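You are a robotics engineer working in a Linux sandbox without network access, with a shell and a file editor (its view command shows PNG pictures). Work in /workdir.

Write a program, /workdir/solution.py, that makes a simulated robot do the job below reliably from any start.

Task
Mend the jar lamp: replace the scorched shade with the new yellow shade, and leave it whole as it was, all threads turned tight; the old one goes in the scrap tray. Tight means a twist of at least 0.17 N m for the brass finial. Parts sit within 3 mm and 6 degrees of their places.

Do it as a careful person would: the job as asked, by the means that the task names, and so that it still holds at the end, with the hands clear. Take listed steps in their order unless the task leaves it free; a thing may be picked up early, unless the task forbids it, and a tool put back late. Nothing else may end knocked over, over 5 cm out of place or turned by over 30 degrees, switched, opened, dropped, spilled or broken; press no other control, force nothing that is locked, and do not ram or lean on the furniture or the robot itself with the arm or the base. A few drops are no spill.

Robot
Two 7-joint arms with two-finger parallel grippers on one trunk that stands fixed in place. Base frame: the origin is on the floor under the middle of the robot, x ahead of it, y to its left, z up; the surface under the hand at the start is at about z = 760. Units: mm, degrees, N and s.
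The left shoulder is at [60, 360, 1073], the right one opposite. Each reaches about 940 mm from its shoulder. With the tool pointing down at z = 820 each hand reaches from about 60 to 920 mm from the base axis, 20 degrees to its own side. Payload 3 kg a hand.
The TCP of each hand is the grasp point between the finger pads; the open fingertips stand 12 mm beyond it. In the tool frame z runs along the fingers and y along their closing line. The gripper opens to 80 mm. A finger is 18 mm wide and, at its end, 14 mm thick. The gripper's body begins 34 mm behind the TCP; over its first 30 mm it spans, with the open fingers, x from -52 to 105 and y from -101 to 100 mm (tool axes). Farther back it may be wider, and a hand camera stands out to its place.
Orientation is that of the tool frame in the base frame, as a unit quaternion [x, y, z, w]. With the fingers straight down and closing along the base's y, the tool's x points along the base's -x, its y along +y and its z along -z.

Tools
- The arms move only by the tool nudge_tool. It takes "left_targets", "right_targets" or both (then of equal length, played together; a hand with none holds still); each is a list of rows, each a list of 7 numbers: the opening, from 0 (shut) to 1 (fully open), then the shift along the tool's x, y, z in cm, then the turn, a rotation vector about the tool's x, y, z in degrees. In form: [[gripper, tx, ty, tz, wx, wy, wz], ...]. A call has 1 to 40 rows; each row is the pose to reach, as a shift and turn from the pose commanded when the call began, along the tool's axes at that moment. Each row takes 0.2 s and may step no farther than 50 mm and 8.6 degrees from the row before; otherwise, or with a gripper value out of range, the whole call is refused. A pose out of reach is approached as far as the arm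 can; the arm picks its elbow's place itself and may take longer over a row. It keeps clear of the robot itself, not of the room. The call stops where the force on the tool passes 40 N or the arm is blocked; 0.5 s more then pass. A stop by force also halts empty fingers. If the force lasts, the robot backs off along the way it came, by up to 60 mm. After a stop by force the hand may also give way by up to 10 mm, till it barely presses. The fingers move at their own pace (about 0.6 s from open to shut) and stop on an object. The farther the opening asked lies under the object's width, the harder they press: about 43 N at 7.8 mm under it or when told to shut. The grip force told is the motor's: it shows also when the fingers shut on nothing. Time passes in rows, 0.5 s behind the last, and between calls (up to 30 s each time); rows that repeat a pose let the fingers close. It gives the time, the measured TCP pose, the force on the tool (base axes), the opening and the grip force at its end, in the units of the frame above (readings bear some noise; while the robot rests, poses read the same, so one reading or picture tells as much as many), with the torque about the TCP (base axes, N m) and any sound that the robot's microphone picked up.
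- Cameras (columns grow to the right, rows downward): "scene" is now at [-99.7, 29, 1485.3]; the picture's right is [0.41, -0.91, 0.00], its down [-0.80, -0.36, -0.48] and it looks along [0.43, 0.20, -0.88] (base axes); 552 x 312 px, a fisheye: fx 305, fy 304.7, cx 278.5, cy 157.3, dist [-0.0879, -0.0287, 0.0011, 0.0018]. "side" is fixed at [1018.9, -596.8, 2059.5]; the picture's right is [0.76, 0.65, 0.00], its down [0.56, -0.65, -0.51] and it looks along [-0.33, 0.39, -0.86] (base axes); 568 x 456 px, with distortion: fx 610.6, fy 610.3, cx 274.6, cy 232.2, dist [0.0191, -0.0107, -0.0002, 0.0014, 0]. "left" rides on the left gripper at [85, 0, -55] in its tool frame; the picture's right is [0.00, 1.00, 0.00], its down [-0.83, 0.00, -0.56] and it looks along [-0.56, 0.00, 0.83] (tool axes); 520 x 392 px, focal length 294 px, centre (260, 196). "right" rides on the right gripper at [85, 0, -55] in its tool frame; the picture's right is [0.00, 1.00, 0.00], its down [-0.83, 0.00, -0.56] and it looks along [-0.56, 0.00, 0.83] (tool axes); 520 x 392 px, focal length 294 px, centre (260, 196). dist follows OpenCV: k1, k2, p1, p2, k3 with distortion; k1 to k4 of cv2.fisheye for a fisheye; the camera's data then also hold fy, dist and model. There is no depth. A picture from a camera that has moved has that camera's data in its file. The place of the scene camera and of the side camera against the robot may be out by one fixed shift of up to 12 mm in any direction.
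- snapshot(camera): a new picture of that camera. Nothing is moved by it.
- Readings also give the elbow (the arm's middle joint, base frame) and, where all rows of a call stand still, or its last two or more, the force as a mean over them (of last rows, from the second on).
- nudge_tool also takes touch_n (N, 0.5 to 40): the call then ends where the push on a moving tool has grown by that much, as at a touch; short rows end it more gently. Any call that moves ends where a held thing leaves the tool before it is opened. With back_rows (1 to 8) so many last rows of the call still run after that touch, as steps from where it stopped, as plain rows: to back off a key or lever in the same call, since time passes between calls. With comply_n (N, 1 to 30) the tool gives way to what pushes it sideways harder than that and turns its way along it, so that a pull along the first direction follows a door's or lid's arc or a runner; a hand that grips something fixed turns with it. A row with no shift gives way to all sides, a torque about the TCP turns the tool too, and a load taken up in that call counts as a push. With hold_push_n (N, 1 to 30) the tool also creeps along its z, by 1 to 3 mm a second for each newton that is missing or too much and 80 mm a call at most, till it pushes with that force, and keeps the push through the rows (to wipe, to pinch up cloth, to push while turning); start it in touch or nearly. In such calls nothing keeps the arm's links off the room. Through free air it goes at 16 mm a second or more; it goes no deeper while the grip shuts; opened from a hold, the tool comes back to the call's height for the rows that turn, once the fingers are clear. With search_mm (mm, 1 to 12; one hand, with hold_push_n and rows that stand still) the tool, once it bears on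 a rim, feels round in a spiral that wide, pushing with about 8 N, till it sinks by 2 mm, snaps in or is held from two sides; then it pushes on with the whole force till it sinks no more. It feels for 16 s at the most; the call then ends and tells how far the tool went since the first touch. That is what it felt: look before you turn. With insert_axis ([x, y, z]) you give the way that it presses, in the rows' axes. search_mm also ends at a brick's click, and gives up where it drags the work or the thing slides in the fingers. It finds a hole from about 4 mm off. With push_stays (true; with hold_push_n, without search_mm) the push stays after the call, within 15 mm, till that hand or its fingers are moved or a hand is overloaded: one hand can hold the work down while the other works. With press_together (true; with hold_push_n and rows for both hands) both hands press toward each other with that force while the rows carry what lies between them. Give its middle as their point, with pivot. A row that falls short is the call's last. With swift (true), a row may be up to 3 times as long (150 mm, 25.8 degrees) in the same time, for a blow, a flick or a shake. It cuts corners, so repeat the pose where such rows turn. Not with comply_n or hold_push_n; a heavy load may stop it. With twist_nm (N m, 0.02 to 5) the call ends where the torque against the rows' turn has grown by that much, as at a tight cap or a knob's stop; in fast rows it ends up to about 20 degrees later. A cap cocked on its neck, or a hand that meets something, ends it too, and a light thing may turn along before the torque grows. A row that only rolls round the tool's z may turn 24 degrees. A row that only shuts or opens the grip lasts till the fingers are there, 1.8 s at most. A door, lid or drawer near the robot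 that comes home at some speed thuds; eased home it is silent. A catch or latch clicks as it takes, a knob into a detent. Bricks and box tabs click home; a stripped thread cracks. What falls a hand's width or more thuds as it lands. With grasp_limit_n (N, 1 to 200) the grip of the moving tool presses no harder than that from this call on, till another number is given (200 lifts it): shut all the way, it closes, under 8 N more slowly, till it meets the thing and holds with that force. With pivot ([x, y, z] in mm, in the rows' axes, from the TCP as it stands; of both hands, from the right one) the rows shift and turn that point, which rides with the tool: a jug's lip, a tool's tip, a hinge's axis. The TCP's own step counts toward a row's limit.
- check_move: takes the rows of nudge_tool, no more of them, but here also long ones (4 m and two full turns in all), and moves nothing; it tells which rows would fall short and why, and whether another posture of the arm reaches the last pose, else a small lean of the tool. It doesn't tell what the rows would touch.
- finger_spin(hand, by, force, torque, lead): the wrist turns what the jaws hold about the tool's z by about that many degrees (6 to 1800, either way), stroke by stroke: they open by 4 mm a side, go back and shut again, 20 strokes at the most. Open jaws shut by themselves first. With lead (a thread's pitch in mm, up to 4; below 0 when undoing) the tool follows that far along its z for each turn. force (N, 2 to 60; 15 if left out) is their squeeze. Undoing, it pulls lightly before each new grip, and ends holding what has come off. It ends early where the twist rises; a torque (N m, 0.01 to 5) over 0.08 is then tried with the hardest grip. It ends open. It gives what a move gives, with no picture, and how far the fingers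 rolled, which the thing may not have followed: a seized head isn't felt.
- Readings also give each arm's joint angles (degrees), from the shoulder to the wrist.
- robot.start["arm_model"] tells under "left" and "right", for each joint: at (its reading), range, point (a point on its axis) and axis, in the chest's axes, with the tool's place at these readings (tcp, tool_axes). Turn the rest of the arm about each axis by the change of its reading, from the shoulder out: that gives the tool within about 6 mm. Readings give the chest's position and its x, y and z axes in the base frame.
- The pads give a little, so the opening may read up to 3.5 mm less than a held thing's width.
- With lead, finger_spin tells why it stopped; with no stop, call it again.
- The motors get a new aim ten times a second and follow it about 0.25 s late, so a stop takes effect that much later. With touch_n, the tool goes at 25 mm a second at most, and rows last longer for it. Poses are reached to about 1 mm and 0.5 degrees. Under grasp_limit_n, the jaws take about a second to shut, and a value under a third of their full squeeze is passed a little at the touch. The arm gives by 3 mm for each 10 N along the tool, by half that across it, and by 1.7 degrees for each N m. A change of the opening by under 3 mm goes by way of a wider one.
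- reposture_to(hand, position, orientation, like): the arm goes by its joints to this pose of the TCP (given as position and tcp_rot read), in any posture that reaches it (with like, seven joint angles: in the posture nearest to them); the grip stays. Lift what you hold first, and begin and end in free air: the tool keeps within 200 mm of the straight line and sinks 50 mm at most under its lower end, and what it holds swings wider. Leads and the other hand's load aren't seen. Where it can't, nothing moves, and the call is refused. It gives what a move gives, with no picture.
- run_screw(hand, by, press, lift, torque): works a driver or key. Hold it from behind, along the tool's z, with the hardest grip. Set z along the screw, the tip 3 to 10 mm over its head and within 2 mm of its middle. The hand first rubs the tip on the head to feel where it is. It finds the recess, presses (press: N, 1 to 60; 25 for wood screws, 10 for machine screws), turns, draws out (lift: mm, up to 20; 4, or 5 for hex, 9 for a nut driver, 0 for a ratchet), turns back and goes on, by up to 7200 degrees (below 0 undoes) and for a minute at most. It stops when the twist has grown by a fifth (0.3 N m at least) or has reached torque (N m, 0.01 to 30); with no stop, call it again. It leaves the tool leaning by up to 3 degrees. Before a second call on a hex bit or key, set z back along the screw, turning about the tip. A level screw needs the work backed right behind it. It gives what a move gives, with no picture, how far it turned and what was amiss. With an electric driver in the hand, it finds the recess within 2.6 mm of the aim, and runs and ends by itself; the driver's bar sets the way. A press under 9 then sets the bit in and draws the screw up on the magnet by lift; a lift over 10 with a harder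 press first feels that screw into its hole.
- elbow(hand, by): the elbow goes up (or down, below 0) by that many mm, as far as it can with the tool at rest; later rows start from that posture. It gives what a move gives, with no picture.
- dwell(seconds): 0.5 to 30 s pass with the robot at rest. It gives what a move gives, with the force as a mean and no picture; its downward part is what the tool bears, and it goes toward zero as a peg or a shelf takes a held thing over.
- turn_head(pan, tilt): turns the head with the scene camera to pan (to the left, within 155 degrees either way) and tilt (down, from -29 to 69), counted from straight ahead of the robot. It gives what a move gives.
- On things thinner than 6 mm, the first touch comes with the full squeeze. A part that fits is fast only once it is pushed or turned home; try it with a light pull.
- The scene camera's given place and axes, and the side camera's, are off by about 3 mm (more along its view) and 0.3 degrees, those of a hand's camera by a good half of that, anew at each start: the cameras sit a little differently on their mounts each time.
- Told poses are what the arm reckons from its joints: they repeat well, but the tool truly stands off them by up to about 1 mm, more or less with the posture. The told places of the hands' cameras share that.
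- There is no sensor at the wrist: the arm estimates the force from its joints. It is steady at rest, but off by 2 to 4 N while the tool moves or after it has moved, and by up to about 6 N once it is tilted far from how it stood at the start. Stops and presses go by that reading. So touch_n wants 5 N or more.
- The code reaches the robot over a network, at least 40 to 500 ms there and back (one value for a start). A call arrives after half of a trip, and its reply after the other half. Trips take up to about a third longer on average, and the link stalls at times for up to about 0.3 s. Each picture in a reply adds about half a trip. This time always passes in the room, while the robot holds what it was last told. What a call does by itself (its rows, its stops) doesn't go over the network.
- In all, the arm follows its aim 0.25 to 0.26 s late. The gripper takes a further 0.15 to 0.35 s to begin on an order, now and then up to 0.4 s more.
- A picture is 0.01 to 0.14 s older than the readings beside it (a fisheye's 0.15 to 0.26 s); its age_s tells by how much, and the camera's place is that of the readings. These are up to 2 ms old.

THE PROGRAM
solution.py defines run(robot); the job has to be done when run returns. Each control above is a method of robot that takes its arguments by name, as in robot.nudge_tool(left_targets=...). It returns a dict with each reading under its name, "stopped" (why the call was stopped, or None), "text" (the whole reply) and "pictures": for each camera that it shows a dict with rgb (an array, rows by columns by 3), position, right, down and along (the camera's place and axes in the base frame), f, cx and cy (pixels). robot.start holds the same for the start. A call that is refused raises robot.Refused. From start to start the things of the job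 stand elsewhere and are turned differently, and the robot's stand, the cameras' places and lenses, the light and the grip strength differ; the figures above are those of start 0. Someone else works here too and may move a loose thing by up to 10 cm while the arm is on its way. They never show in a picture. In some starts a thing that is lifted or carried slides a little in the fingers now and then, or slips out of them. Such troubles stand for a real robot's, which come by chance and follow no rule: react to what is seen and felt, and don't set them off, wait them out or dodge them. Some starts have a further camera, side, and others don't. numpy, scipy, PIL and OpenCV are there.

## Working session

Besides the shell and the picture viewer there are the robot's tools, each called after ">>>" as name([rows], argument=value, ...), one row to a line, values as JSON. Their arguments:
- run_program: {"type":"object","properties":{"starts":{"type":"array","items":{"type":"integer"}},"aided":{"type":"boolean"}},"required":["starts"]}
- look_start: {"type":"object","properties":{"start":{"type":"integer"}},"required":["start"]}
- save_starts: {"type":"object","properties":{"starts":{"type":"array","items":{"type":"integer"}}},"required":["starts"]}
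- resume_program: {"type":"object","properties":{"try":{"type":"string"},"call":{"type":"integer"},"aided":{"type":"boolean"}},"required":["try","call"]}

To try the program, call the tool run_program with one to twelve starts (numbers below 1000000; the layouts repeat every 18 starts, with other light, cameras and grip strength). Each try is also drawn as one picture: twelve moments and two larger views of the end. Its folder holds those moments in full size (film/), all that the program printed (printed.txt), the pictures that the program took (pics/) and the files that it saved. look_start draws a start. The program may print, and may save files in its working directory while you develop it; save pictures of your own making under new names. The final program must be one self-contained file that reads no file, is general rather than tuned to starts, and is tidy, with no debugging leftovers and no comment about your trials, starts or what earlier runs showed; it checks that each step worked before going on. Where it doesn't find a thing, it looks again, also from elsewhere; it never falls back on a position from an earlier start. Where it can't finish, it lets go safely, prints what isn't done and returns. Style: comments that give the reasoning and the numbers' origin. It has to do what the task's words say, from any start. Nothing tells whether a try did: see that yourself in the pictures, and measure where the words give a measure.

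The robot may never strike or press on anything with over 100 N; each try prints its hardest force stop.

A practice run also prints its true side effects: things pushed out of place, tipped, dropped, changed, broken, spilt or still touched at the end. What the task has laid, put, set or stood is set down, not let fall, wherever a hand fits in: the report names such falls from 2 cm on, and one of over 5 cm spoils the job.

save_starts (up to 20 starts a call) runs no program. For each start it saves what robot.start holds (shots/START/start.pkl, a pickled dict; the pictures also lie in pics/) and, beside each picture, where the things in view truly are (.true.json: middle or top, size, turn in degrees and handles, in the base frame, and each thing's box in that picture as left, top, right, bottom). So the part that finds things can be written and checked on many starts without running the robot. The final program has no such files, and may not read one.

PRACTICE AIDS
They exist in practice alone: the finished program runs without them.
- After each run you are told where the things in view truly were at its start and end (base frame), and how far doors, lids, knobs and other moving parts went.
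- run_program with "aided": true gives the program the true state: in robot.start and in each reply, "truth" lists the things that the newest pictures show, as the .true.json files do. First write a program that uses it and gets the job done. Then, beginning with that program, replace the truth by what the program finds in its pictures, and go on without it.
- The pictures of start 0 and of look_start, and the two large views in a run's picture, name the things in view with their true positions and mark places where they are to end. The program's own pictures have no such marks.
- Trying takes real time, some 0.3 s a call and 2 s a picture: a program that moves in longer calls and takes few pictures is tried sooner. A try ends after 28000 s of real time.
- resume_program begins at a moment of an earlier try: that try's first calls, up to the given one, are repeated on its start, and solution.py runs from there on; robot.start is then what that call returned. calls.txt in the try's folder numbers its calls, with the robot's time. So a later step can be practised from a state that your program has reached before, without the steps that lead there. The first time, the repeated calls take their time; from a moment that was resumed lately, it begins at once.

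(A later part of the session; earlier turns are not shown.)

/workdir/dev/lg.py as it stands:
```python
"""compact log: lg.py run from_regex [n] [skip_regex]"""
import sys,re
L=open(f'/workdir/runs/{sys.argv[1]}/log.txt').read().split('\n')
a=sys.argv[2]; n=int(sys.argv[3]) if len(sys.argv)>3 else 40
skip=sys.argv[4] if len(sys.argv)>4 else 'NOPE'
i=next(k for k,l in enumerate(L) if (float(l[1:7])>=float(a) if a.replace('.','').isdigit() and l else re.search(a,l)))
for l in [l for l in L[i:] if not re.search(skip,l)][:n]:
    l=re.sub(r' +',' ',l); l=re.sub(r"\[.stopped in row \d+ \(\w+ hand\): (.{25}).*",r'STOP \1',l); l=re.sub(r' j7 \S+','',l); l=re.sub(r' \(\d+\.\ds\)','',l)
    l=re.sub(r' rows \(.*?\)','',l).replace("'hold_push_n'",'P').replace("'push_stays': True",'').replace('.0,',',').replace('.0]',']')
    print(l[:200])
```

```bash
cd /workdir && n=$(grep -n '!! ' runs/029_start310/log.txt | head -1 | cut -d: -f1); t=$(sed -n "$((n-14))p" runs/029_start310/log.txt | cut -c2-7 | tr -d ' '); python3 dev/lg.py 029_start310 $t 24 NOPE; echo ......; python3 dev/lg.py 029_start310 '>> fit_new_shade' 400 '>> (see_held|look_for|free|inspect|spot|bring|fetch|fit_new|fasten)|!! (fetch|bring|fasten|fit_new)|on_stud None|snapshot' | head -150
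```

```text
[ 155.7] #114 snapshot left view 16
[ 155.7] settle_shade 0.81 (637.5,216,935.3) yaw -16.9 tilt 0.0
[ 155.7] find_finial_on_stud (637.6,216.2,933.5) yaw -16.9 tilt 0.0
[ 156.8] #115 l 1 -> (637.7,215.9,958.7) yaw 166.1 tilt 0.2 F (0,-0.3,0.1) Tz 0.2 w 40.0 0.1 
[ 158] #116 l 1 -> (637.8,216,958.6) yaw 166.1 tilt 0.2 F (0.7,0,-0.2) Tz 0.09 w 24.0 33.4 
[ 161] #117 l 12 -> (637.6,215.9,958.7) yaw 76.0 tilt 0.2 F (-2.5,-0.8,0.0) Tz 0.15 w 24.0 33.1 
[ 161] TRUTH brass finial ([638, 216, 950], 160, 0)
[ 161] >> comes_off left
[ 164.2] #119 l 8 {'touch_n': 6.0} -> (637.4,216.3,972.4) yaw 75.8 tilt 0.1 F (0.3,-0.3,-1.3) Tz 0.08 w 24.0 33.6 
[ 164.2] TRUTH brass finial ([637, 217, 964], 160, 0)
[ 165.3] >> put_finial_down left
[ 165.3] >> free_spot finial 
[ 165.3] spot (715,25,760.0)
[ 166.3] #121 l 2 -> (637.2,215.7,1016.2) yaw 75.7 tilt 0.1 F (-0.2,-1.1,-1.5) Tz -0.08 w 0.0 16.0 
[ 166.3] TRUTH brass finial ([651, 224, 941], 58, 127)
[ 166.3] !! put_finial_down Setback the finial has left the fingers
[ 166.3] !! take_finial_off Setback the finial has left the fingers
[ 166.3] >> put_down
[ 167.5] #122 l 1 -> (637.7,215.8,1015.1) yaw 75.7 tilt 0.1 F (-0.5,-0.6,-1.5) Tz 0.02 w 21.9 0.0 ['heard: thud']
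[ 167.5] TRUTH brass finial ([1003, 435, 773], 26, 91)
[ 167.5] TRUTH tucking tool ([932, 322, 765], -101, 0)
[ 167.5] >> take_finial_off
[ 167.5] >> inspect left scorched shade
[ 168.3] #123 l 1 -> (637.9,216.5,995.8) yaw 75.8 tilt 0.0 F (-0.7,-0.5,-0.8) Tz 0.16 w 21.9 0.1 
......
[ 232.2] >> rescue_finial
[ 232.2] >> pick_finial
[ 234] #172 r 5 -> (687.9,-211.4,1014.7) yaw 60.4 tilt 0.1 F (-0.5,-1.2,0.3) Tz -0.1 w 23.6 0.1 
[ 236.6] #173 r 10 -> (419.7,-399.3,1199.5) yaw -0.5 tilt 0.2 F (0.7,-1.4,-0.5) Tz 0.04 w 23.6 0.0 
[ 238.7] #174 l 8 -> (610,223,1015.0) yaw -13.9 tilt 0.2 F (0.1,0.4,0.1) Tz 0.22 w 21.9 0.0 
[ 239.7] #175 l 2 -> (611,221.6,959.1) yaw -14.0 tilt 0.3 F (-0.4,-0.3,0.0) Tz 0.09 w 21.9 0.1 
[ 240.8] find_finial 0.35 (926.4,363.1,772.3) yaw -100.7 tilt 90.0 | 0.34 (929.7,361.6,772.2) yaw 41.5 tilt 90.0 | 0.32 (919.3,364.3,772.2) yaw 90.4 tilt 90.0
[ 245.3] #178 l 3 -> (611.2,222.1,1015.1) yaw -14.0 tilt 0.1 F (-0.6,-0.8,-2.3) Tz 0.02 w 21.9 0.0 
[ 247.5] #179 l 8 -> (449.4,210.1,1270.1) yaw 0.0 tilt 0.2 F (0,-0.1,-0.1) Tz 0.31 w 21.9 0.1 
[ 248.2] #180 l 1 -> (450.8,210.3,1270.0) yaw -0.1 tilt 0.2 F (-0.4,0.2,0.1) Tz 0.07 w 21.9 0.2 
[ 249.3] find_finial 0.55 (702.8,444,760.0) yaw -0.5 tilt 0.0 | 0.52 (707.6,441.3,790.8) yaw -106.2 tilt 143.0 | 0.51 (698.9,453.3,790.8) yaw 178.6 tilt 143.0
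[ 254.3] #183 l 6 -> (419.3,399.8,1200.1) yaw -0.1 tilt 0.3 F (-0.1,-1.7,-1.0) Tz 0.13 w 21.9 0.0 
[ 256.1] #184 r 6 -> (449.4,-209.7,1269.7) yaw -0.3 tilt 0.4 F (2.5,-2.4,1.4) Tz 0.03 w 23.6 0.2 
[ 257] #185 r 1 -> (450.4,-210.5,1270.8) yaw 0.3 tilt 0.6 F (-1.2,-0.9,0.6) Tz -0.05 w 23.6 0.0 
[ 258.1] find_finial 0.57 (725.9,-209.2,760.0) yaw -0.8 tilt 0.0 | 0.48 (724,-211.5,790.8) yaw -168.5 tilt 143.0 | 0.47 (725.2,-204,790.8) yaw 135.9 tilt 143.0
[ 263.1] #188 r 6 -> (419.4,-399.6,1200.1) yaw 0.2 tilt 0.1 F (-0.6,-0.6,-0.4) Tz 0.09 w 23.6 0.1 
[ 264.7] #189 l 5 -> (519.8,329.6,1271.1) yaw -30.1 tilt 0.3 F (-0.6,1.6,-0.9) Tz 0.27 w 21.9 0.0 
[ 265.5] #190 l 1 -> (520.6,330.3,1269.0) yaw -30.0 tilt 0.6 F (-0.2,-0.3,-0.1) Tz -0.01 w 21.9 0.1 
[ 266.6] find_finial 0.70 (694.7,433,760.0) yaw 0.0 tilt 0.0 | 0.62 (693.6,423.1,790.8) yaw -132.0 tilt 143.0 | 0.59 (697.5,435.7,793.8) yaw 140.8 tilt 161.0
[ 271.4] #193 l 5 -> (419.3,399.4,1199.6) yaw 0.3 tilt 0.4 F (0.5,-0.3,-1.2) Tz 0.05 w 21.9 0.1 
[ 272.8] #194 r 4 -> (520.3,-330.3,1270.2) yaw 29.8 tilt 0.3 F (-0.3,0.3,-0.1) Tz -0.03 w 23.6 0.0 
[ 273.6] #195 r 1 -> (520.4,-330.2,1270.0) yaw 29.7 tilt 0.2 F (-0.4,-0.6,-0.3) Tz 0.05 w 23.6 0.0 
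[ 274.7] find_finial 0.55 (716.6,-191.1,760.0) yaw -0.0 tilt 0.0 | 0.49 (715.9,-192.6,790.8) yaw -142.6 tilt 143.0 | 0.47 (718.3,-187.2,793.8) yaw 168.5 tilt 161.0
[ 279.4] #198 r 4 -> (420,-399.8,1198.4) yaw 0.3 tilt 0.5 F (1.2,-2,0.6) Tz 0.06 w 23.6 0.1 
[ 281.2] #199 l 6 -> (419.4,200,1270.0) yaw 30.3 tilt 0.4 F (0.4,0,-0.6) Tz 0.01 w 21.9 0.1 
[ 282] #200 l 1 -> (420.4,199.9,1270.1) yaw 30.0 tilt 0.5 F (-0.2,0.2,-0.4) Tz 0.06 w 21.9 0.1 
[ 283.1] find_finial 0.65 (705.7,449.7,760.0) yaw 0.1 tilt 0.0 | 0.55 (702.4,457.9,790.8) yaw -173.2 tilt 143.0 | 0.52 (704.6,451.3,790.8) yaw -147.0 tilt 143.0
[ 288.1] #203 l 6 -> (421.4,400,1200.0) yaw -0.5 tilt 0.4 F (-0.1,-1,-0.7) Tz -0.03 w 21.9 0.0 
[ 289.9] #204 r 6 -> (419.5,-200.2,1269.4) yaw -30.4 tilt 0.7 F (-0.2,-3,-0.5) Tz 0.17 w 23.6 0.0 
[ 290.6] #205 r 1 -> (420.3,-199.7,1270.1) yaw -29.7 tilt 0.3 F (-0.7,0.8,0.5) Tz -0.16 w 23.6 0.0 
[ 291.7] find_finial 0.49 (728.1,-215.9,760.0) yaw -0.1 tilt 0.0 | 0.45 (727.2,-211,790.8) yaw 133.7 tilt 143.0 | 0.45 (727.1,-211.1,790.8) yaw 134.3 tilt 143.0
[ 296.8] #208 r 6 -> (419,-399.3,1199.3) yaw 0.1 tilt 0.7 F (1.2,-1.1,2.2) Tz -0.08 w 23.6 0.1 
[ 301] #209 l 18 -> (725.9,236.2,1014.5) yaw -133.0 tilt 0.4 F (-0.7,-0.1,-0.5) Tz 0.12 w 21.9 0.0 
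[ 301] TRUTH large glue bottle ([1072, 343, 834], -63, 0)
[ 301] TRUTH business card ([1055, 254, 760], -77, 0)
[ 301.9] #210 l 2 -> (726.1,235.1,959.2) yaw -132.4 tilt 0.5 F (-0.3,-0.1,0.1) Tz 0.15 w 21.9 0.1 
[ 303] find_finial 0.24 (575.7,193.2,772.2) yaw 38.2 tilt 90.0 | 0.19 (597.5,203.3,793.8) yaw -143.8 tilt 161.0 | 0.19 (589.8,199.2,790.8) yaw -141.2 tilt 143.0
[ 307.9] #213 l 3 -> (726.6,235,1015.2) yaw -132.4 tilt 0.6 F (-0.4,0,-1.2) Tz 0.15 w 21.9 0.1 
[ 309] #214 l 3 -> (654.3,306.6,1015.1) yaw -127.4 tilt 0.1 F (0.3,-1,-0.9) Tz 0.08 w 21.9 0.1 
[ 310] #215 l 2 -> (653.3,307.7,958.8) yaw -127.3 tilt 0.3 F (0,-0.1,0.6) Tz 0.06 w 21.9 0.2 
[ 311.1] find_finial 0.25 (630.4,198.1,772.3) yaw 37.2 tilt 90.0 | 0.23 (612.8,200,790.8) yaw 123.2 tilt 143.0 | 0.23 (606,166.8,772.2) yaw -110.6 tilt 90.0
[ 315.6] #218 l 3 -> (653.5,308.1,1015.2) yaw -127.3 tilt 0.2 F (0.2,-0.2,-2.9) Tz 0.09 w 21.9 0.0 
[ 318.5] #219 l 11 -> (549.1,235.4,1014.3) yaw -45.6 tilt 0.1 F (1.1,-0.4,0.6) Tz 0.12 w 21.9 0.1 
[ 320.2] #220 l 2 -> (548.5,236,959.1) yaw -45.8 tilt 0.1 F (-0.1,-0.8,0.0) Tz 0.28 w 21.9 0.0 
[ 321.3] find_finial 0.28 (854.8,153,772.2) yaw -65.5 tilt 90.0 | 0.24 (917,307.1,772.3) yaw -142.8 tilt 90.0 | 0.22 (897.8,318.4,772.3) yaw 108.2 tilt 90.0
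[ 326.6] #223 l 3 -> (549.6,234.6,1014.7) yaw -45.8 tilt 0.1 F (-0.4,0.3,-1.3) Tz 0.26 w 21.9 0.0 
[ 329.6] #224 l 12 -> (615.8,128,1015.1) yaw 39.8 tilt 0.3 F (-1,0.1,0.2) Tz 0.19 w 21.9 0.0 
[ 330.6] #225 l 2 -> (617.4,129.2,959.2) yaw 39.6 tilt 0.3 F (-0.6,1.2,-0.1) Tz 0.14 w 21.9 0.0 
[ 331.7] find_finial 0.42 (710,527.5,760.0) yaw 0.4 tilt 0.0 | 0.24 (613.1,475.4,793.8) yaw 135.3 tilt 161.0 | 0.22 (625,541.1,772.2) yaw 87.8 tilt 90.0
[ 331.7] !! inspect_finial Hidden the finial is nowhere in sight
[ 331.7] !! pick_finial Hidden the finial is nowhere in sight
[ 331.7] >> set_aside yellow shade
[ 331.7] spot (715,530,760.0)
[ 336.3] #228 l 3 -> (617,128.3,1014.9) yaw 39.5 tilt 0.3 F (-0.1,-0.7,-0.9) Tz 0.21 w 21.9 0.0 
[ 338.4] #229 l 8 -> (673.2,422.4,1014.2) yaw 39.2 tilt 0.2 F (0,-1.5,-0.4) Tz 0.05 w 21.9 0.1 
[ 338.4] TRUTH lining panel ([885, 700, 760], -86, 0)
[ 339.6] #230 l 3 -> (670.8,424.4,910.3) yaw 39.6 tilt 0.2 F (-1,-0.3,0.1) Tz -0.03 w 21.9 0.1 
[ 340.7] settle_shade 0.89 (672.8,424,850.1) yaw -5.8 tilt 0.3
[ 340.7] >> pick_shade left yellow shade 
[ 342.3] #233 l 1 -> (670.6,423.9,910.5) yaw 39.6 tilt 0.2 F (-0.3,-0.2,-0.1) Tz 0.07 w 24.0 0.0 
[ 343.9] #234 l 5 -> (670.8,423.6,1014.5) yaw 39.6 tilt 0.1 F (0.4,-0.5,-1.8) Tz 0.09 w 24.0 0.0 
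[ 345.9] #235 l 7 -> (718.1,419.3,1014.7) yaw -6.1 tilt 0.3 F (-0.6,0.1,-0.6) Tz 0.22 w 24.0 0.0 
[ 347.2] #236 l 4 -> (718.1,420.4,888.9) yaw -5.5 tilt 0.4 F (0.4,-0.8,-0.6) Tz 0.34 w 24.0 0.1 
[ 348.3] settle_shade 0.92 (672.9,424.3,850.1) yaw -6.0 tilt 0.1
[ 349.3] #239 l 1 -> (717.1,418.7,866.7) yaw -6.0 tilt 0.3 F (0.4,0.6,-1.0) Tz 0.25 w 24.0 0.1 
[ 350.9] #240 l 5 {'touch_n': 6.0} -> (717.8,419.4,843.0) yaw -6.0 tilt 0.3 F (-0.9,-0.1,0.8) Tz 0.23 w 24.0 0.1 
[ 352.1] #241 l 1 -> (717.6,419.4,843.0) yaw -6.0 tilt 0.4 F (-0.8,-0.8,-0.7) Tz 0.18 w 2.7 32.9 
[ 353.7] #242 l 5 -> (717.5,419.9,862.9) yaw -6.0 tilt 0.4 F (0.1,-0.3,-2.4) Tz 0.08 w 2.7 33.5 
[ 353.7] TRUTH yellow shade ([673, 425, 825], -96, 0)
[ 356.6] #243 l 12 -> (718.4,418.8,1040.0) yaw -6.0 tilt 0.3 F (-0.4,-0.6,-2.7) Tz 0.18 w 2.7 32.9 
[ 356.6] TRUTH yellow shade ([673, 424, 1002], -96, 1)
[ 357.7] TRUTH yellow shade ([674, 424, 1002], -96, 0)
[ 357.7] TRUTH yellow shade ([673, 424, 1002], -96, 0)
[ 357.7] TRUTH glue nozzle ([1072, 343, 919], -63, 0)
[ 357.7] settle_shade 0.25 (677,423.9,1036.6) yaw -6.7 tilt 23.4
[ 357.7] settle_shade 0.30 (676.6,422.9,1041.9) yaw -6.0 tilt 14.3
[ 357.7] settle_shade 0.42 (676.3,423.1,1044.1) yaw -6.3 tilt 5.6
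[ 357.7] settle_shade 0.68 (674.1,423.2,1047.4) yaw -5.9 tilt 0.4
[ 357.7] settle_shade 0.41 (674,423.5,1049.6) yaw -6.4 tilt 6.9
[ 357.7] settle_shade 0.28 (673.7,423.1,1050.8) yaw -5.8 tilt 15.1
[ 357.7] settle_shade 0.17 (677.8,423.1,1057.5) yaw -6.2 tilt 24.0
[ 357.7] held (-44.6,-0.2,7.3) yaw 0.1 tilt 0.2
[ 357.7] >> stand_shade left 
[ 359.8] #246 l 4 -> (753.6,508.8,1039.8) yaw -30.3 tilt 0.5 F (-1.1,0.1,-1.4) Tz 0.17 w 0.0 26.0 ['heard: thud']
[ 359.8] TRUTH yellow shade ([797, 439, 805], -107, 0)
[ 359.8] TRUTH double-sided tape roll ([901, 520, 766], -90, 0)
[ 359.8] !! stand_shade Setback the yellow shade has left the fingers
[ 359.8] !! set_aside Setback the yellow shade has left the fingers
[ 359.8] !! rescue_finial Setback the yellow shade has left the fingers
[ 359.8] >> put_down
[ 360.9] #247 l 1 -> (754.1,507.9,1040.2) yaw -30.4 tilt 0.5 F (-0.9,0.1,-1.4) Tz 0.12 w 21.9 0.0 
[ 360.9] >> rescue_finial
[ 360.9] >> pick_finial
[ 363.1] #248 l 8 -> (624.3,239.5,1014.9) yaw -59.0 tilt 0.1 F (0.9,0.6,-1.3) Tz 0.06 w 21.9 0.0 
[ 364.1] #249 l 2 -> (623,239.4,959.2) yaw -59.0 tilt 0.3 F (0.2,0.2,0.0) Tz 0.09 w 21.9 0.0 
[ 365.2] find_finial 0.13 (747.8,36.5,772.3) yaw -63.4 tilt 90.0 | 0.10 (727.1,63.3,772.3) yaw 11.2 tilt 90.0 | 0.08 (745.3,37.6,793.8) yaw 23.9 tilt 161.0
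[ 369.8] #252 l 3 -> (622.8,238.4,1015.0) yaw -59.0 tilt 0.3 F (0.3,0.7,-1.8) Tz 0.02 w 21.9 0.1 
[ 372] #253 l 8 -> (448.9,209,1269.6) yaw 0.2 tilt 0.6 F (0.2,-1,-1.5) Tz 0.31 w 21.9 0.1 
[ 372.8] #254 l 1 -> (450,209.6,1270.1) yaw 0.1 tilt 0.3 F (-0.1,-0.9,-0.2) Tz -0.02 w 21.9 0.1 
[ 373.9] find_finial 0.65 (840.3,464.4,760.0) yaw 0.6 tilt 0.0 | 0.50 (840.4,461.9,790.8) yaw -145.8 tilt 143.0 | 0.44 (839.9,469.2,790.8) yaw -175.2 tilt 143.0
[ 380.9] #257 l 13 -> (790.7,439.8,1017.2) yaw 22.3 tilt 0.5 F (-0.7,-1.1,-1.4) Tz 0.06 w 21.9 0.0 
[ 380.9] TRUTH kit box lid ([1172, 310, 914], None, None)
[ 380.9] TRUTH lampshade kit box ([1188, 329, 914], -52, 0)
[ 381.8] #258 l 1 -> (789,442.9,1018.5) yaw 22.8 tilt 0.2 F (-0.6,-1.6,-1.8) Tz -0.05 w 21.9 0.0 
[ 382.9] TRUTH nozzle cap ([1072, 343, 934], -63, 0)
[ 382.9] find_finial 0.60 (814.4,446.1,760.0) yaw -0.7 tilt 0.0 | 0.60 (808.6,449.8,790.8) yaw 166.1 tilt 143.0 | 0.58 (817.9,453.3,793.8) yaw 103.3 tilt 161.0
[ 387.9] #262 l 1 -> (789,442.8,1018.7) yaw 22.8 tilt 0.2 F (-0.7,-1.1,-1.9) Tz 0.04 w 40.0 0.0 
[ 391.9] #263 l 16 -> (818.8,426.9,1014.8) yaw 104.4 tilt 34.3 F (1.6,-1.9,-1.4) Tz 0.08 w 40.0 0.0 
[ 393.7] #264 l 5 -> (822,427.3,852.8) yaw 104.4 tilt 34.3 F (0.7,-2.9,4.1) Tz 0.23 w 40.1 0.1 ['stops so far: 1, the hardest at 42 N', 'stopped in row 5 (left hand): the force on the tool passed its 
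[ 393.7] TRUTH yellow shade ([797, 439, 805], -108, 0)
[ 393.7] !! pick_finial Setback the left hand was stopped: stopped in row 5 (left hand): the force on the tool passed its limit at 42 N (the readings are from after the stop); the commanded pose is no
[ 393.7] !! rescue_finial Setback the left hand was stopped: stopped in row 5 (left hand): the force on the tool passed its limit at 42 N (the readings are from after the stop); the commanded pose is 
[ 393.7] >> put_down
[ 396.5] #265 l 11 -> (822,427.3,1013.6) yaw 104.5 tilt 34.2 F (0.4,-2.5,-2.3) Tz 0.11 w 40.1 0.1 ['stops so far: 1, the hardest at 42 N']
[ 396.5] TRUTH yellow shade ([796, 439, 805], -108, 0)
[ 396.5] >> rescue_finial
[ 396.5] >> pick_finial
[ 398.4] #266 l 6 -> (817,419.4,959.4) yaw 96.5 tilt 0.3 F (-0.8,0.8,-0.2) Tz 0.16 w 40.1 0.0 ['stops so far: 1, the hardest at 42 N']
[ 399.5] find_finial 0.62 (795.6,474.5,790.8) yaw -13.7 tilt 143.0 | 0.51 (795.1,479.9,790.8) yaw 9.1 tilt 143.0 | 0.50 (778,471.2,790.8) yaw -137.4 tilt 143.0
[ 399.5] !! pick_finial Hidden the finial lies where the fingers cannot get at it
[ 399.5] >> set_aside yellow shade
[ 399.5] spot (650,635,760.0)
[ 404.6] #269 l 3 -> (817.3,419.8,1014.6) yaw 96.5 tilt 0.4 F (0.3,0.1,-1.9) Tz -0.04 w 40.1 0.1 ['stops so far: 1, the hardest at 42 N']
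[ 406.4] #270 l 5 -> (714.2,530.8,1106.3) yaw 96.6 tilt 0.3 F (-0.9,0.2,-0.3) Tz 0.18 w 40.1 0.2 ['stops so far: 1, the hardest at 42 N']
[ 407.2] #271 l 1 -> (715.4,531.1,1107.3) yaw 96.6 tilt 0.2 F (-1,-0.6,-0.8) Tz 0.19 w 40.1 0.1 ['stops so far: 1, the hardest at 42 N']
[ 408.2] settle_shade -0.09 (719.6,527,1046.9) yaw -29.9 tilt 0.5
[ 408.2] find_fallen_shades 0.18 (541.5,609.4,960.6) yaw -44.0 tilt 42.0 | 0.18 (537.1,612.4,950.7) yaw -35.8 tilt 29.7 | 0.16 (828.6,537.2,950.9) yaw -40.1 tilt 33.8
[ 408.2] find_shades -0.03 (839.6,467.6,929.7) yaw 33.0 tilt 0.0 | -0.05 (944.8,760.3,928.5) yaw -55.6 tilt 0.0 | -0.07 (842.9,472.6,924.7) yaw 39.0 tilt 0.0
[ 408.2] find_shades 0.05 (857.7,465.6,842.9) yaw 28.4 tilt 0.0 | -0.01 (859.8,469.3,844.2) yaw -4.9 tilt 0.0 | -0.06 (904,495.3,853.6) yaw -28.5 tilt 0.0
[ 408.2] >> search_shade left yellow shade
[ 414.5] #274 l 1 -> (715.5,531.9,1119.3) yaw 96.6 tilt 0.2 F (0.3,0.3,-1.2) Tz 0.04 w 40.1 0.0 ['stops so far: 1, the hardest at 42 N']
[ 415.6] settle_shade -0.08 (719.3,528.4,1054.7) yaw -30.3 tilt 0.7
[ 415.6] find_fallen_shades 0.27 (515.1,694,912.9) yaw 52.6 tilt 37.2 | 0.20 (538.9,613.2,960.3) yaw -37.3 tilt 42.8 | 0.19 (537.2,604.9,964.7) yaw -28.9 tilt 37.4
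[ 415.6] find_shades -0.05 (938.5,745.8,941.8) yaw -52.0 tilt 0.0 | -0.06 (837.1,467.9,939.6) yaw 34.0 tilt 0.0 | -0.11 (808,467,930.6) yaw -0.1 tilt 0.0
[ 415.6] find_shades -0.05 (903.9,494.6,856.6) yaw -28.3 tilt 0.0 | -0.06 (857.4,487,843.2) yaw 25.1 tilt 0.0 | -0.09 (1047.8,725.9,854.0) yaw 35.8 tilt 0.0
[ 424.3] #277 l 13 -> (448.4,209.9,1269.8) yaw -0.5 tilt 0.2 F (-0.5,-1.2,-1.0) Tz 0.08 w 40.1 0.0 ['stops so far: 1, the hardest at 42 N']
[ 425.1] #278 l 1 -> (450.4,210.5,1269.7) yaw 0.1 tilt 0.4 F (-1.1,-0.5,-0.6) Tz 0.18 w 40.1 0.0 ['stops so far: 1, the hardest at 42 N']
[ 426.2] settle_shade -0.12 (729.8,540.1,1049.4) yaw -29.4 tilt 0.8
[ 426.2] find_fallen_shades 0.69 (792.2,438.6,852.6) yaw -18.9 tilt 0.5 | 0.69 (792.2,438.6,852.6) yaw -18.9 tilt 0.5 | 0.69 (792.2,438.6,852.6) yaw -18.9 tilt 0.5
[ 435.4] #281 l 13 -> (791,438.5,1013.6) yaw -0.0 tilt 0.3 F (-0.6,-1.3,-0.4) Tz -0.02 w 40.1 0.1 ['stops so far: 1, the hardest at 42 N']
[ 436.6] #282 l 3 -> (792.8,437.3,912.5) yaw 0.5 tilt 0.4 F (0.4,-0.5,-0.8) Tz 0.08 w 40.1 0.1 ['stops so far: 1, the hardest at 42 N']
[ 437.6] settle_shade 0.90 (795.8,439,850.1) yaw -17.9 tilt 0.5
[ 437.6] find_fallen_shades 0.90 (795.7,439,850.1) yaw -17.9 tilt 0.5 | 0.90 (795.8,439,850.1) yaw -17.9 tilt 0.5 | 0.90 (795.8,439,850.1) yaw -17.9 tilt 0.5
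[ 437.6] >> pick_shade left yellow shade 
[ 444.5] #285 l 1 -> (792.8,437.6,912.0) yaw 0.5 tilt 0.3 F (0.3,0.6,-1.0) Tz 0.02 w 24.1 0.0 ['stops so far: 1, the hardest at 42 N']
[ 446.1] #286 l 5 -> (793.4,437.5,1015.3) yaw 0.3 tilt 0.3 F (-0.3,-0.5,-1.6) Tz 0.13 w 24.1 0.0 ['stops so far: 1, the hardest at 42 N']
[ 450.5] #287 l 19 -> (762.1,409.2,1015.4) yaw -138.2 tilt 0.1 F (1.3,0.8,-0.8) Tz 0.08 w 24.1 0.1 ['stops so far: 1, the hardest at 42 N']
[ 452.6] #288 l 4 -> (762,409.4,888.4) yaw -137.5 tilt 0.2 F (0.5,-0.4,-1.6) Tz 0.03 w 24.1 0.0 ['stops so far: 1, the hardest at 42 N']
[ 453.7] settle_shade 0.89 (796.2,439.1,850.1) yaw -17.7 tilt 0.2
[ 453.7] find_fallen_shades 0.89 (796.1,439.2,850.0) yaw -17.7 tilt 0.0 | 0.89 (796.2,439.2,850.1) yaw -17.7 tilt 0.3 | 0.89 (796.2,439.2,850.1) yaw -17.7 tilt 0.3Traceback (most recent call last):
  File "/workdir/dev/lg.py", line 10, in <module>
    print(l[:200])
    ~~~~~^^^^^^^^^
BrokenPipeError: [Errno 32] Broken pipe
```

```bash
cd /workdir && ls && cat build.sh && wc -l src/*.py && cat src/a_head.py
```

```text
build.sh
dev
pics
runs
shots
solution.py
src
start0
v
#!/bin/bash
cd /workdir
if [ "$1" = dev ]; then cat src/[a-z]_*.py > solution.py; else cat src/[a-y]_*.py > solution.py; fi
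python3 -c "import ast;ast.parse(open('solution.py').read())" && wc -l solution.py; python3 -m pyflakes solution.py 2>/dev/null
exit 0
  137 src/a_head.py
  532 src/b_vision.py
  246 src/c_arm.py
  837 src/d_job.py
   87 src/z_debug.py
 1839 total
"""Mend the jar lamp: finial off, scorched shade to the tray, yellow shade on, finial tight.

Everything is found with the two hand cameras by fitting the outlines of the parts to the edges
in a picture. Every step begins with empty hands and a look, and ends with a look that checks it,
so a step that meets trouble (a thing moved, slid or slipped) can simply be begun again.

Lengths are in mm, angles in degrees, forces in N and torques in N m, all in the base frame.
"""
from dataclasses import dataclass
from functools import partial
from itertools import chain, product
from typing import NamedTuple

import cv2
import numpy as np
from scipy.spatial.transform import Rotation

# ---- The parts. Sizes are measured from pictures; only the table's height is given by the task.
TABLE = 760.0
SHADE_RADIUS, SHADE_HEIGHT = 71.0, 90.0
RIM_WIRE = 1.7                      # radius of the bound wire that forms either rim
SPOKE_WIRE = 1.5                    # radius of the three spokes
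SPOKE_ENDS = ((12.0, -8.4), (69.3, -2.9))   # (radius, height under the top) at hub and at rim
HUB_RADIUS, HUB_HOLE = 12.2, 3.5
HUB_TOP, HUB_BOTTOM = -8.6, -10.2   # under the shade's top
SADDLE_THICKNESS = 3.0              # the disc on the harp that the hub lies on; as wide as the hub
STUD_RADIUS, STUD_HEIGHT = 3.2, 14.0
LAMP_STEPS = ((54.0, 45.0), (40.0, 60.0), (32.0, 179.0))    # (radius, top): jar, shoulder, harp
NECK_PROFILE = ((8.0, 0.0), (8.0, 15.4))    # the finial, as (radius, height over its base)
HEAD_PROFILE = ((12.25, 15.4), (12.25, 29.3), (7.0, 33.3), (1.0, 35.4))
HEAD_WIDTH = 24.0                   # across the twelve flats
HEAD_GRIP = 25.0                    # TCP over the finial's base: the pads cover its flats
BORE_RADIUS = 3.9
FINIAL_MIDDLE = 20.0                # its centre of mass, from those profiles
FALLEN_TILTS = (90.0, 143.0, 161.0)         # it also rests on a flat, or on a facet of its dome
THREAD_PITCH, THREAD_TURNS = 1.0, 6.0
TRAY_HALF, TRAY_WALL, TRAY_HEIGHT, TRAY_FLOOR = 100.0, 5.0, 40.0, 4.0

# Heights of a shade's top where it can stand, and of the saddle.
ON_TABLE = TABLE + SHADE_HEIGHT
IN_TRAY = ON_TABLE + TRAY_FLOOR
ON_LAMP = TABLE + 175.0
SADDLE = ON_LAMP + HUB_BOTTOM

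UP = np.array([0.0, 0.0, 1.0])


class Setback(Exception):
    """Something went wrong that a fresh attempt at the step may mend."""


class Hidden(Setback):
    """The loose finial cannot be seen, or cannot be got at."""


class GiveUp(Exception):
    """The job cannot go on."""


def best_first(choices):
    """Tuples that begin with a merit, in its order."""
    return sorted(choices, key=lambda choice: -choice[0])


# ---- Geometry

def unit(v):
    return v / np.maximum(np.linalg.norm(v, axis=-1, keepdims=True), 1e-9)


def wrap(angle, period=360.0):
    return (angle + period / 2) % period - period / 2


def turn(vector):
    return Rotation.from_rotvec(vector, degrees=True).as_matrix()


def turn_vector(matrix):
    return Rotation.from_matrix(matrix).as_rotvec(degrees=True)


def about_z(angle):
    return turn(angle * UP)


def heading(v):
    return float(np.degrees(np.arctan2(v[1], v[0])))


def apart(a, b):
    """Distance in plan."""
    return np.linalg.norm(np.asarray(a)[..., :2] - np.asarray(b)[..., :2], axis=-1)


def at_height(p, z):
    return np.array([p[0], p[1], z])


def box(xs, ys, zs):
    return np.stack(np.meshgrid(xs, ys, zs, indexing='ij'), -1).reshape(-1, 3).astype(float)


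def square_grid(half, step, heights=(0.0,)):
    ticks = np.arange(-half, half + 1e-6, step)
    return box(ticks, ticks, heights)


class Pose(NamedTuple):
    """A frame: origin p, axes as the columns of R."""
    p: np.ndarray
    R: np.ndarray

    def __matmul__(self, other):
        return Pose(self.p + self.R @ other.p, self.R @ other.R)

    def inverse(self):
        return Pose(-self.R.T @ self.p, self.R.T)

    def place(self, points):
        return np.asarray(points) @ self.R.T + self.p

    def shifted(self, by):
        return Pose(self.p + by, self.R)

    @property
    def yaw(self):
        return heading(self.R[:, 0])

    @property
    def tilt(self):
        return float(np.degrees(np.arccos(np.clip(self.R[2, 2], -1, 1))))


def upright(p, yaw=0.0):
    return Pose(np.array(p, float), about_z(yaw))
```

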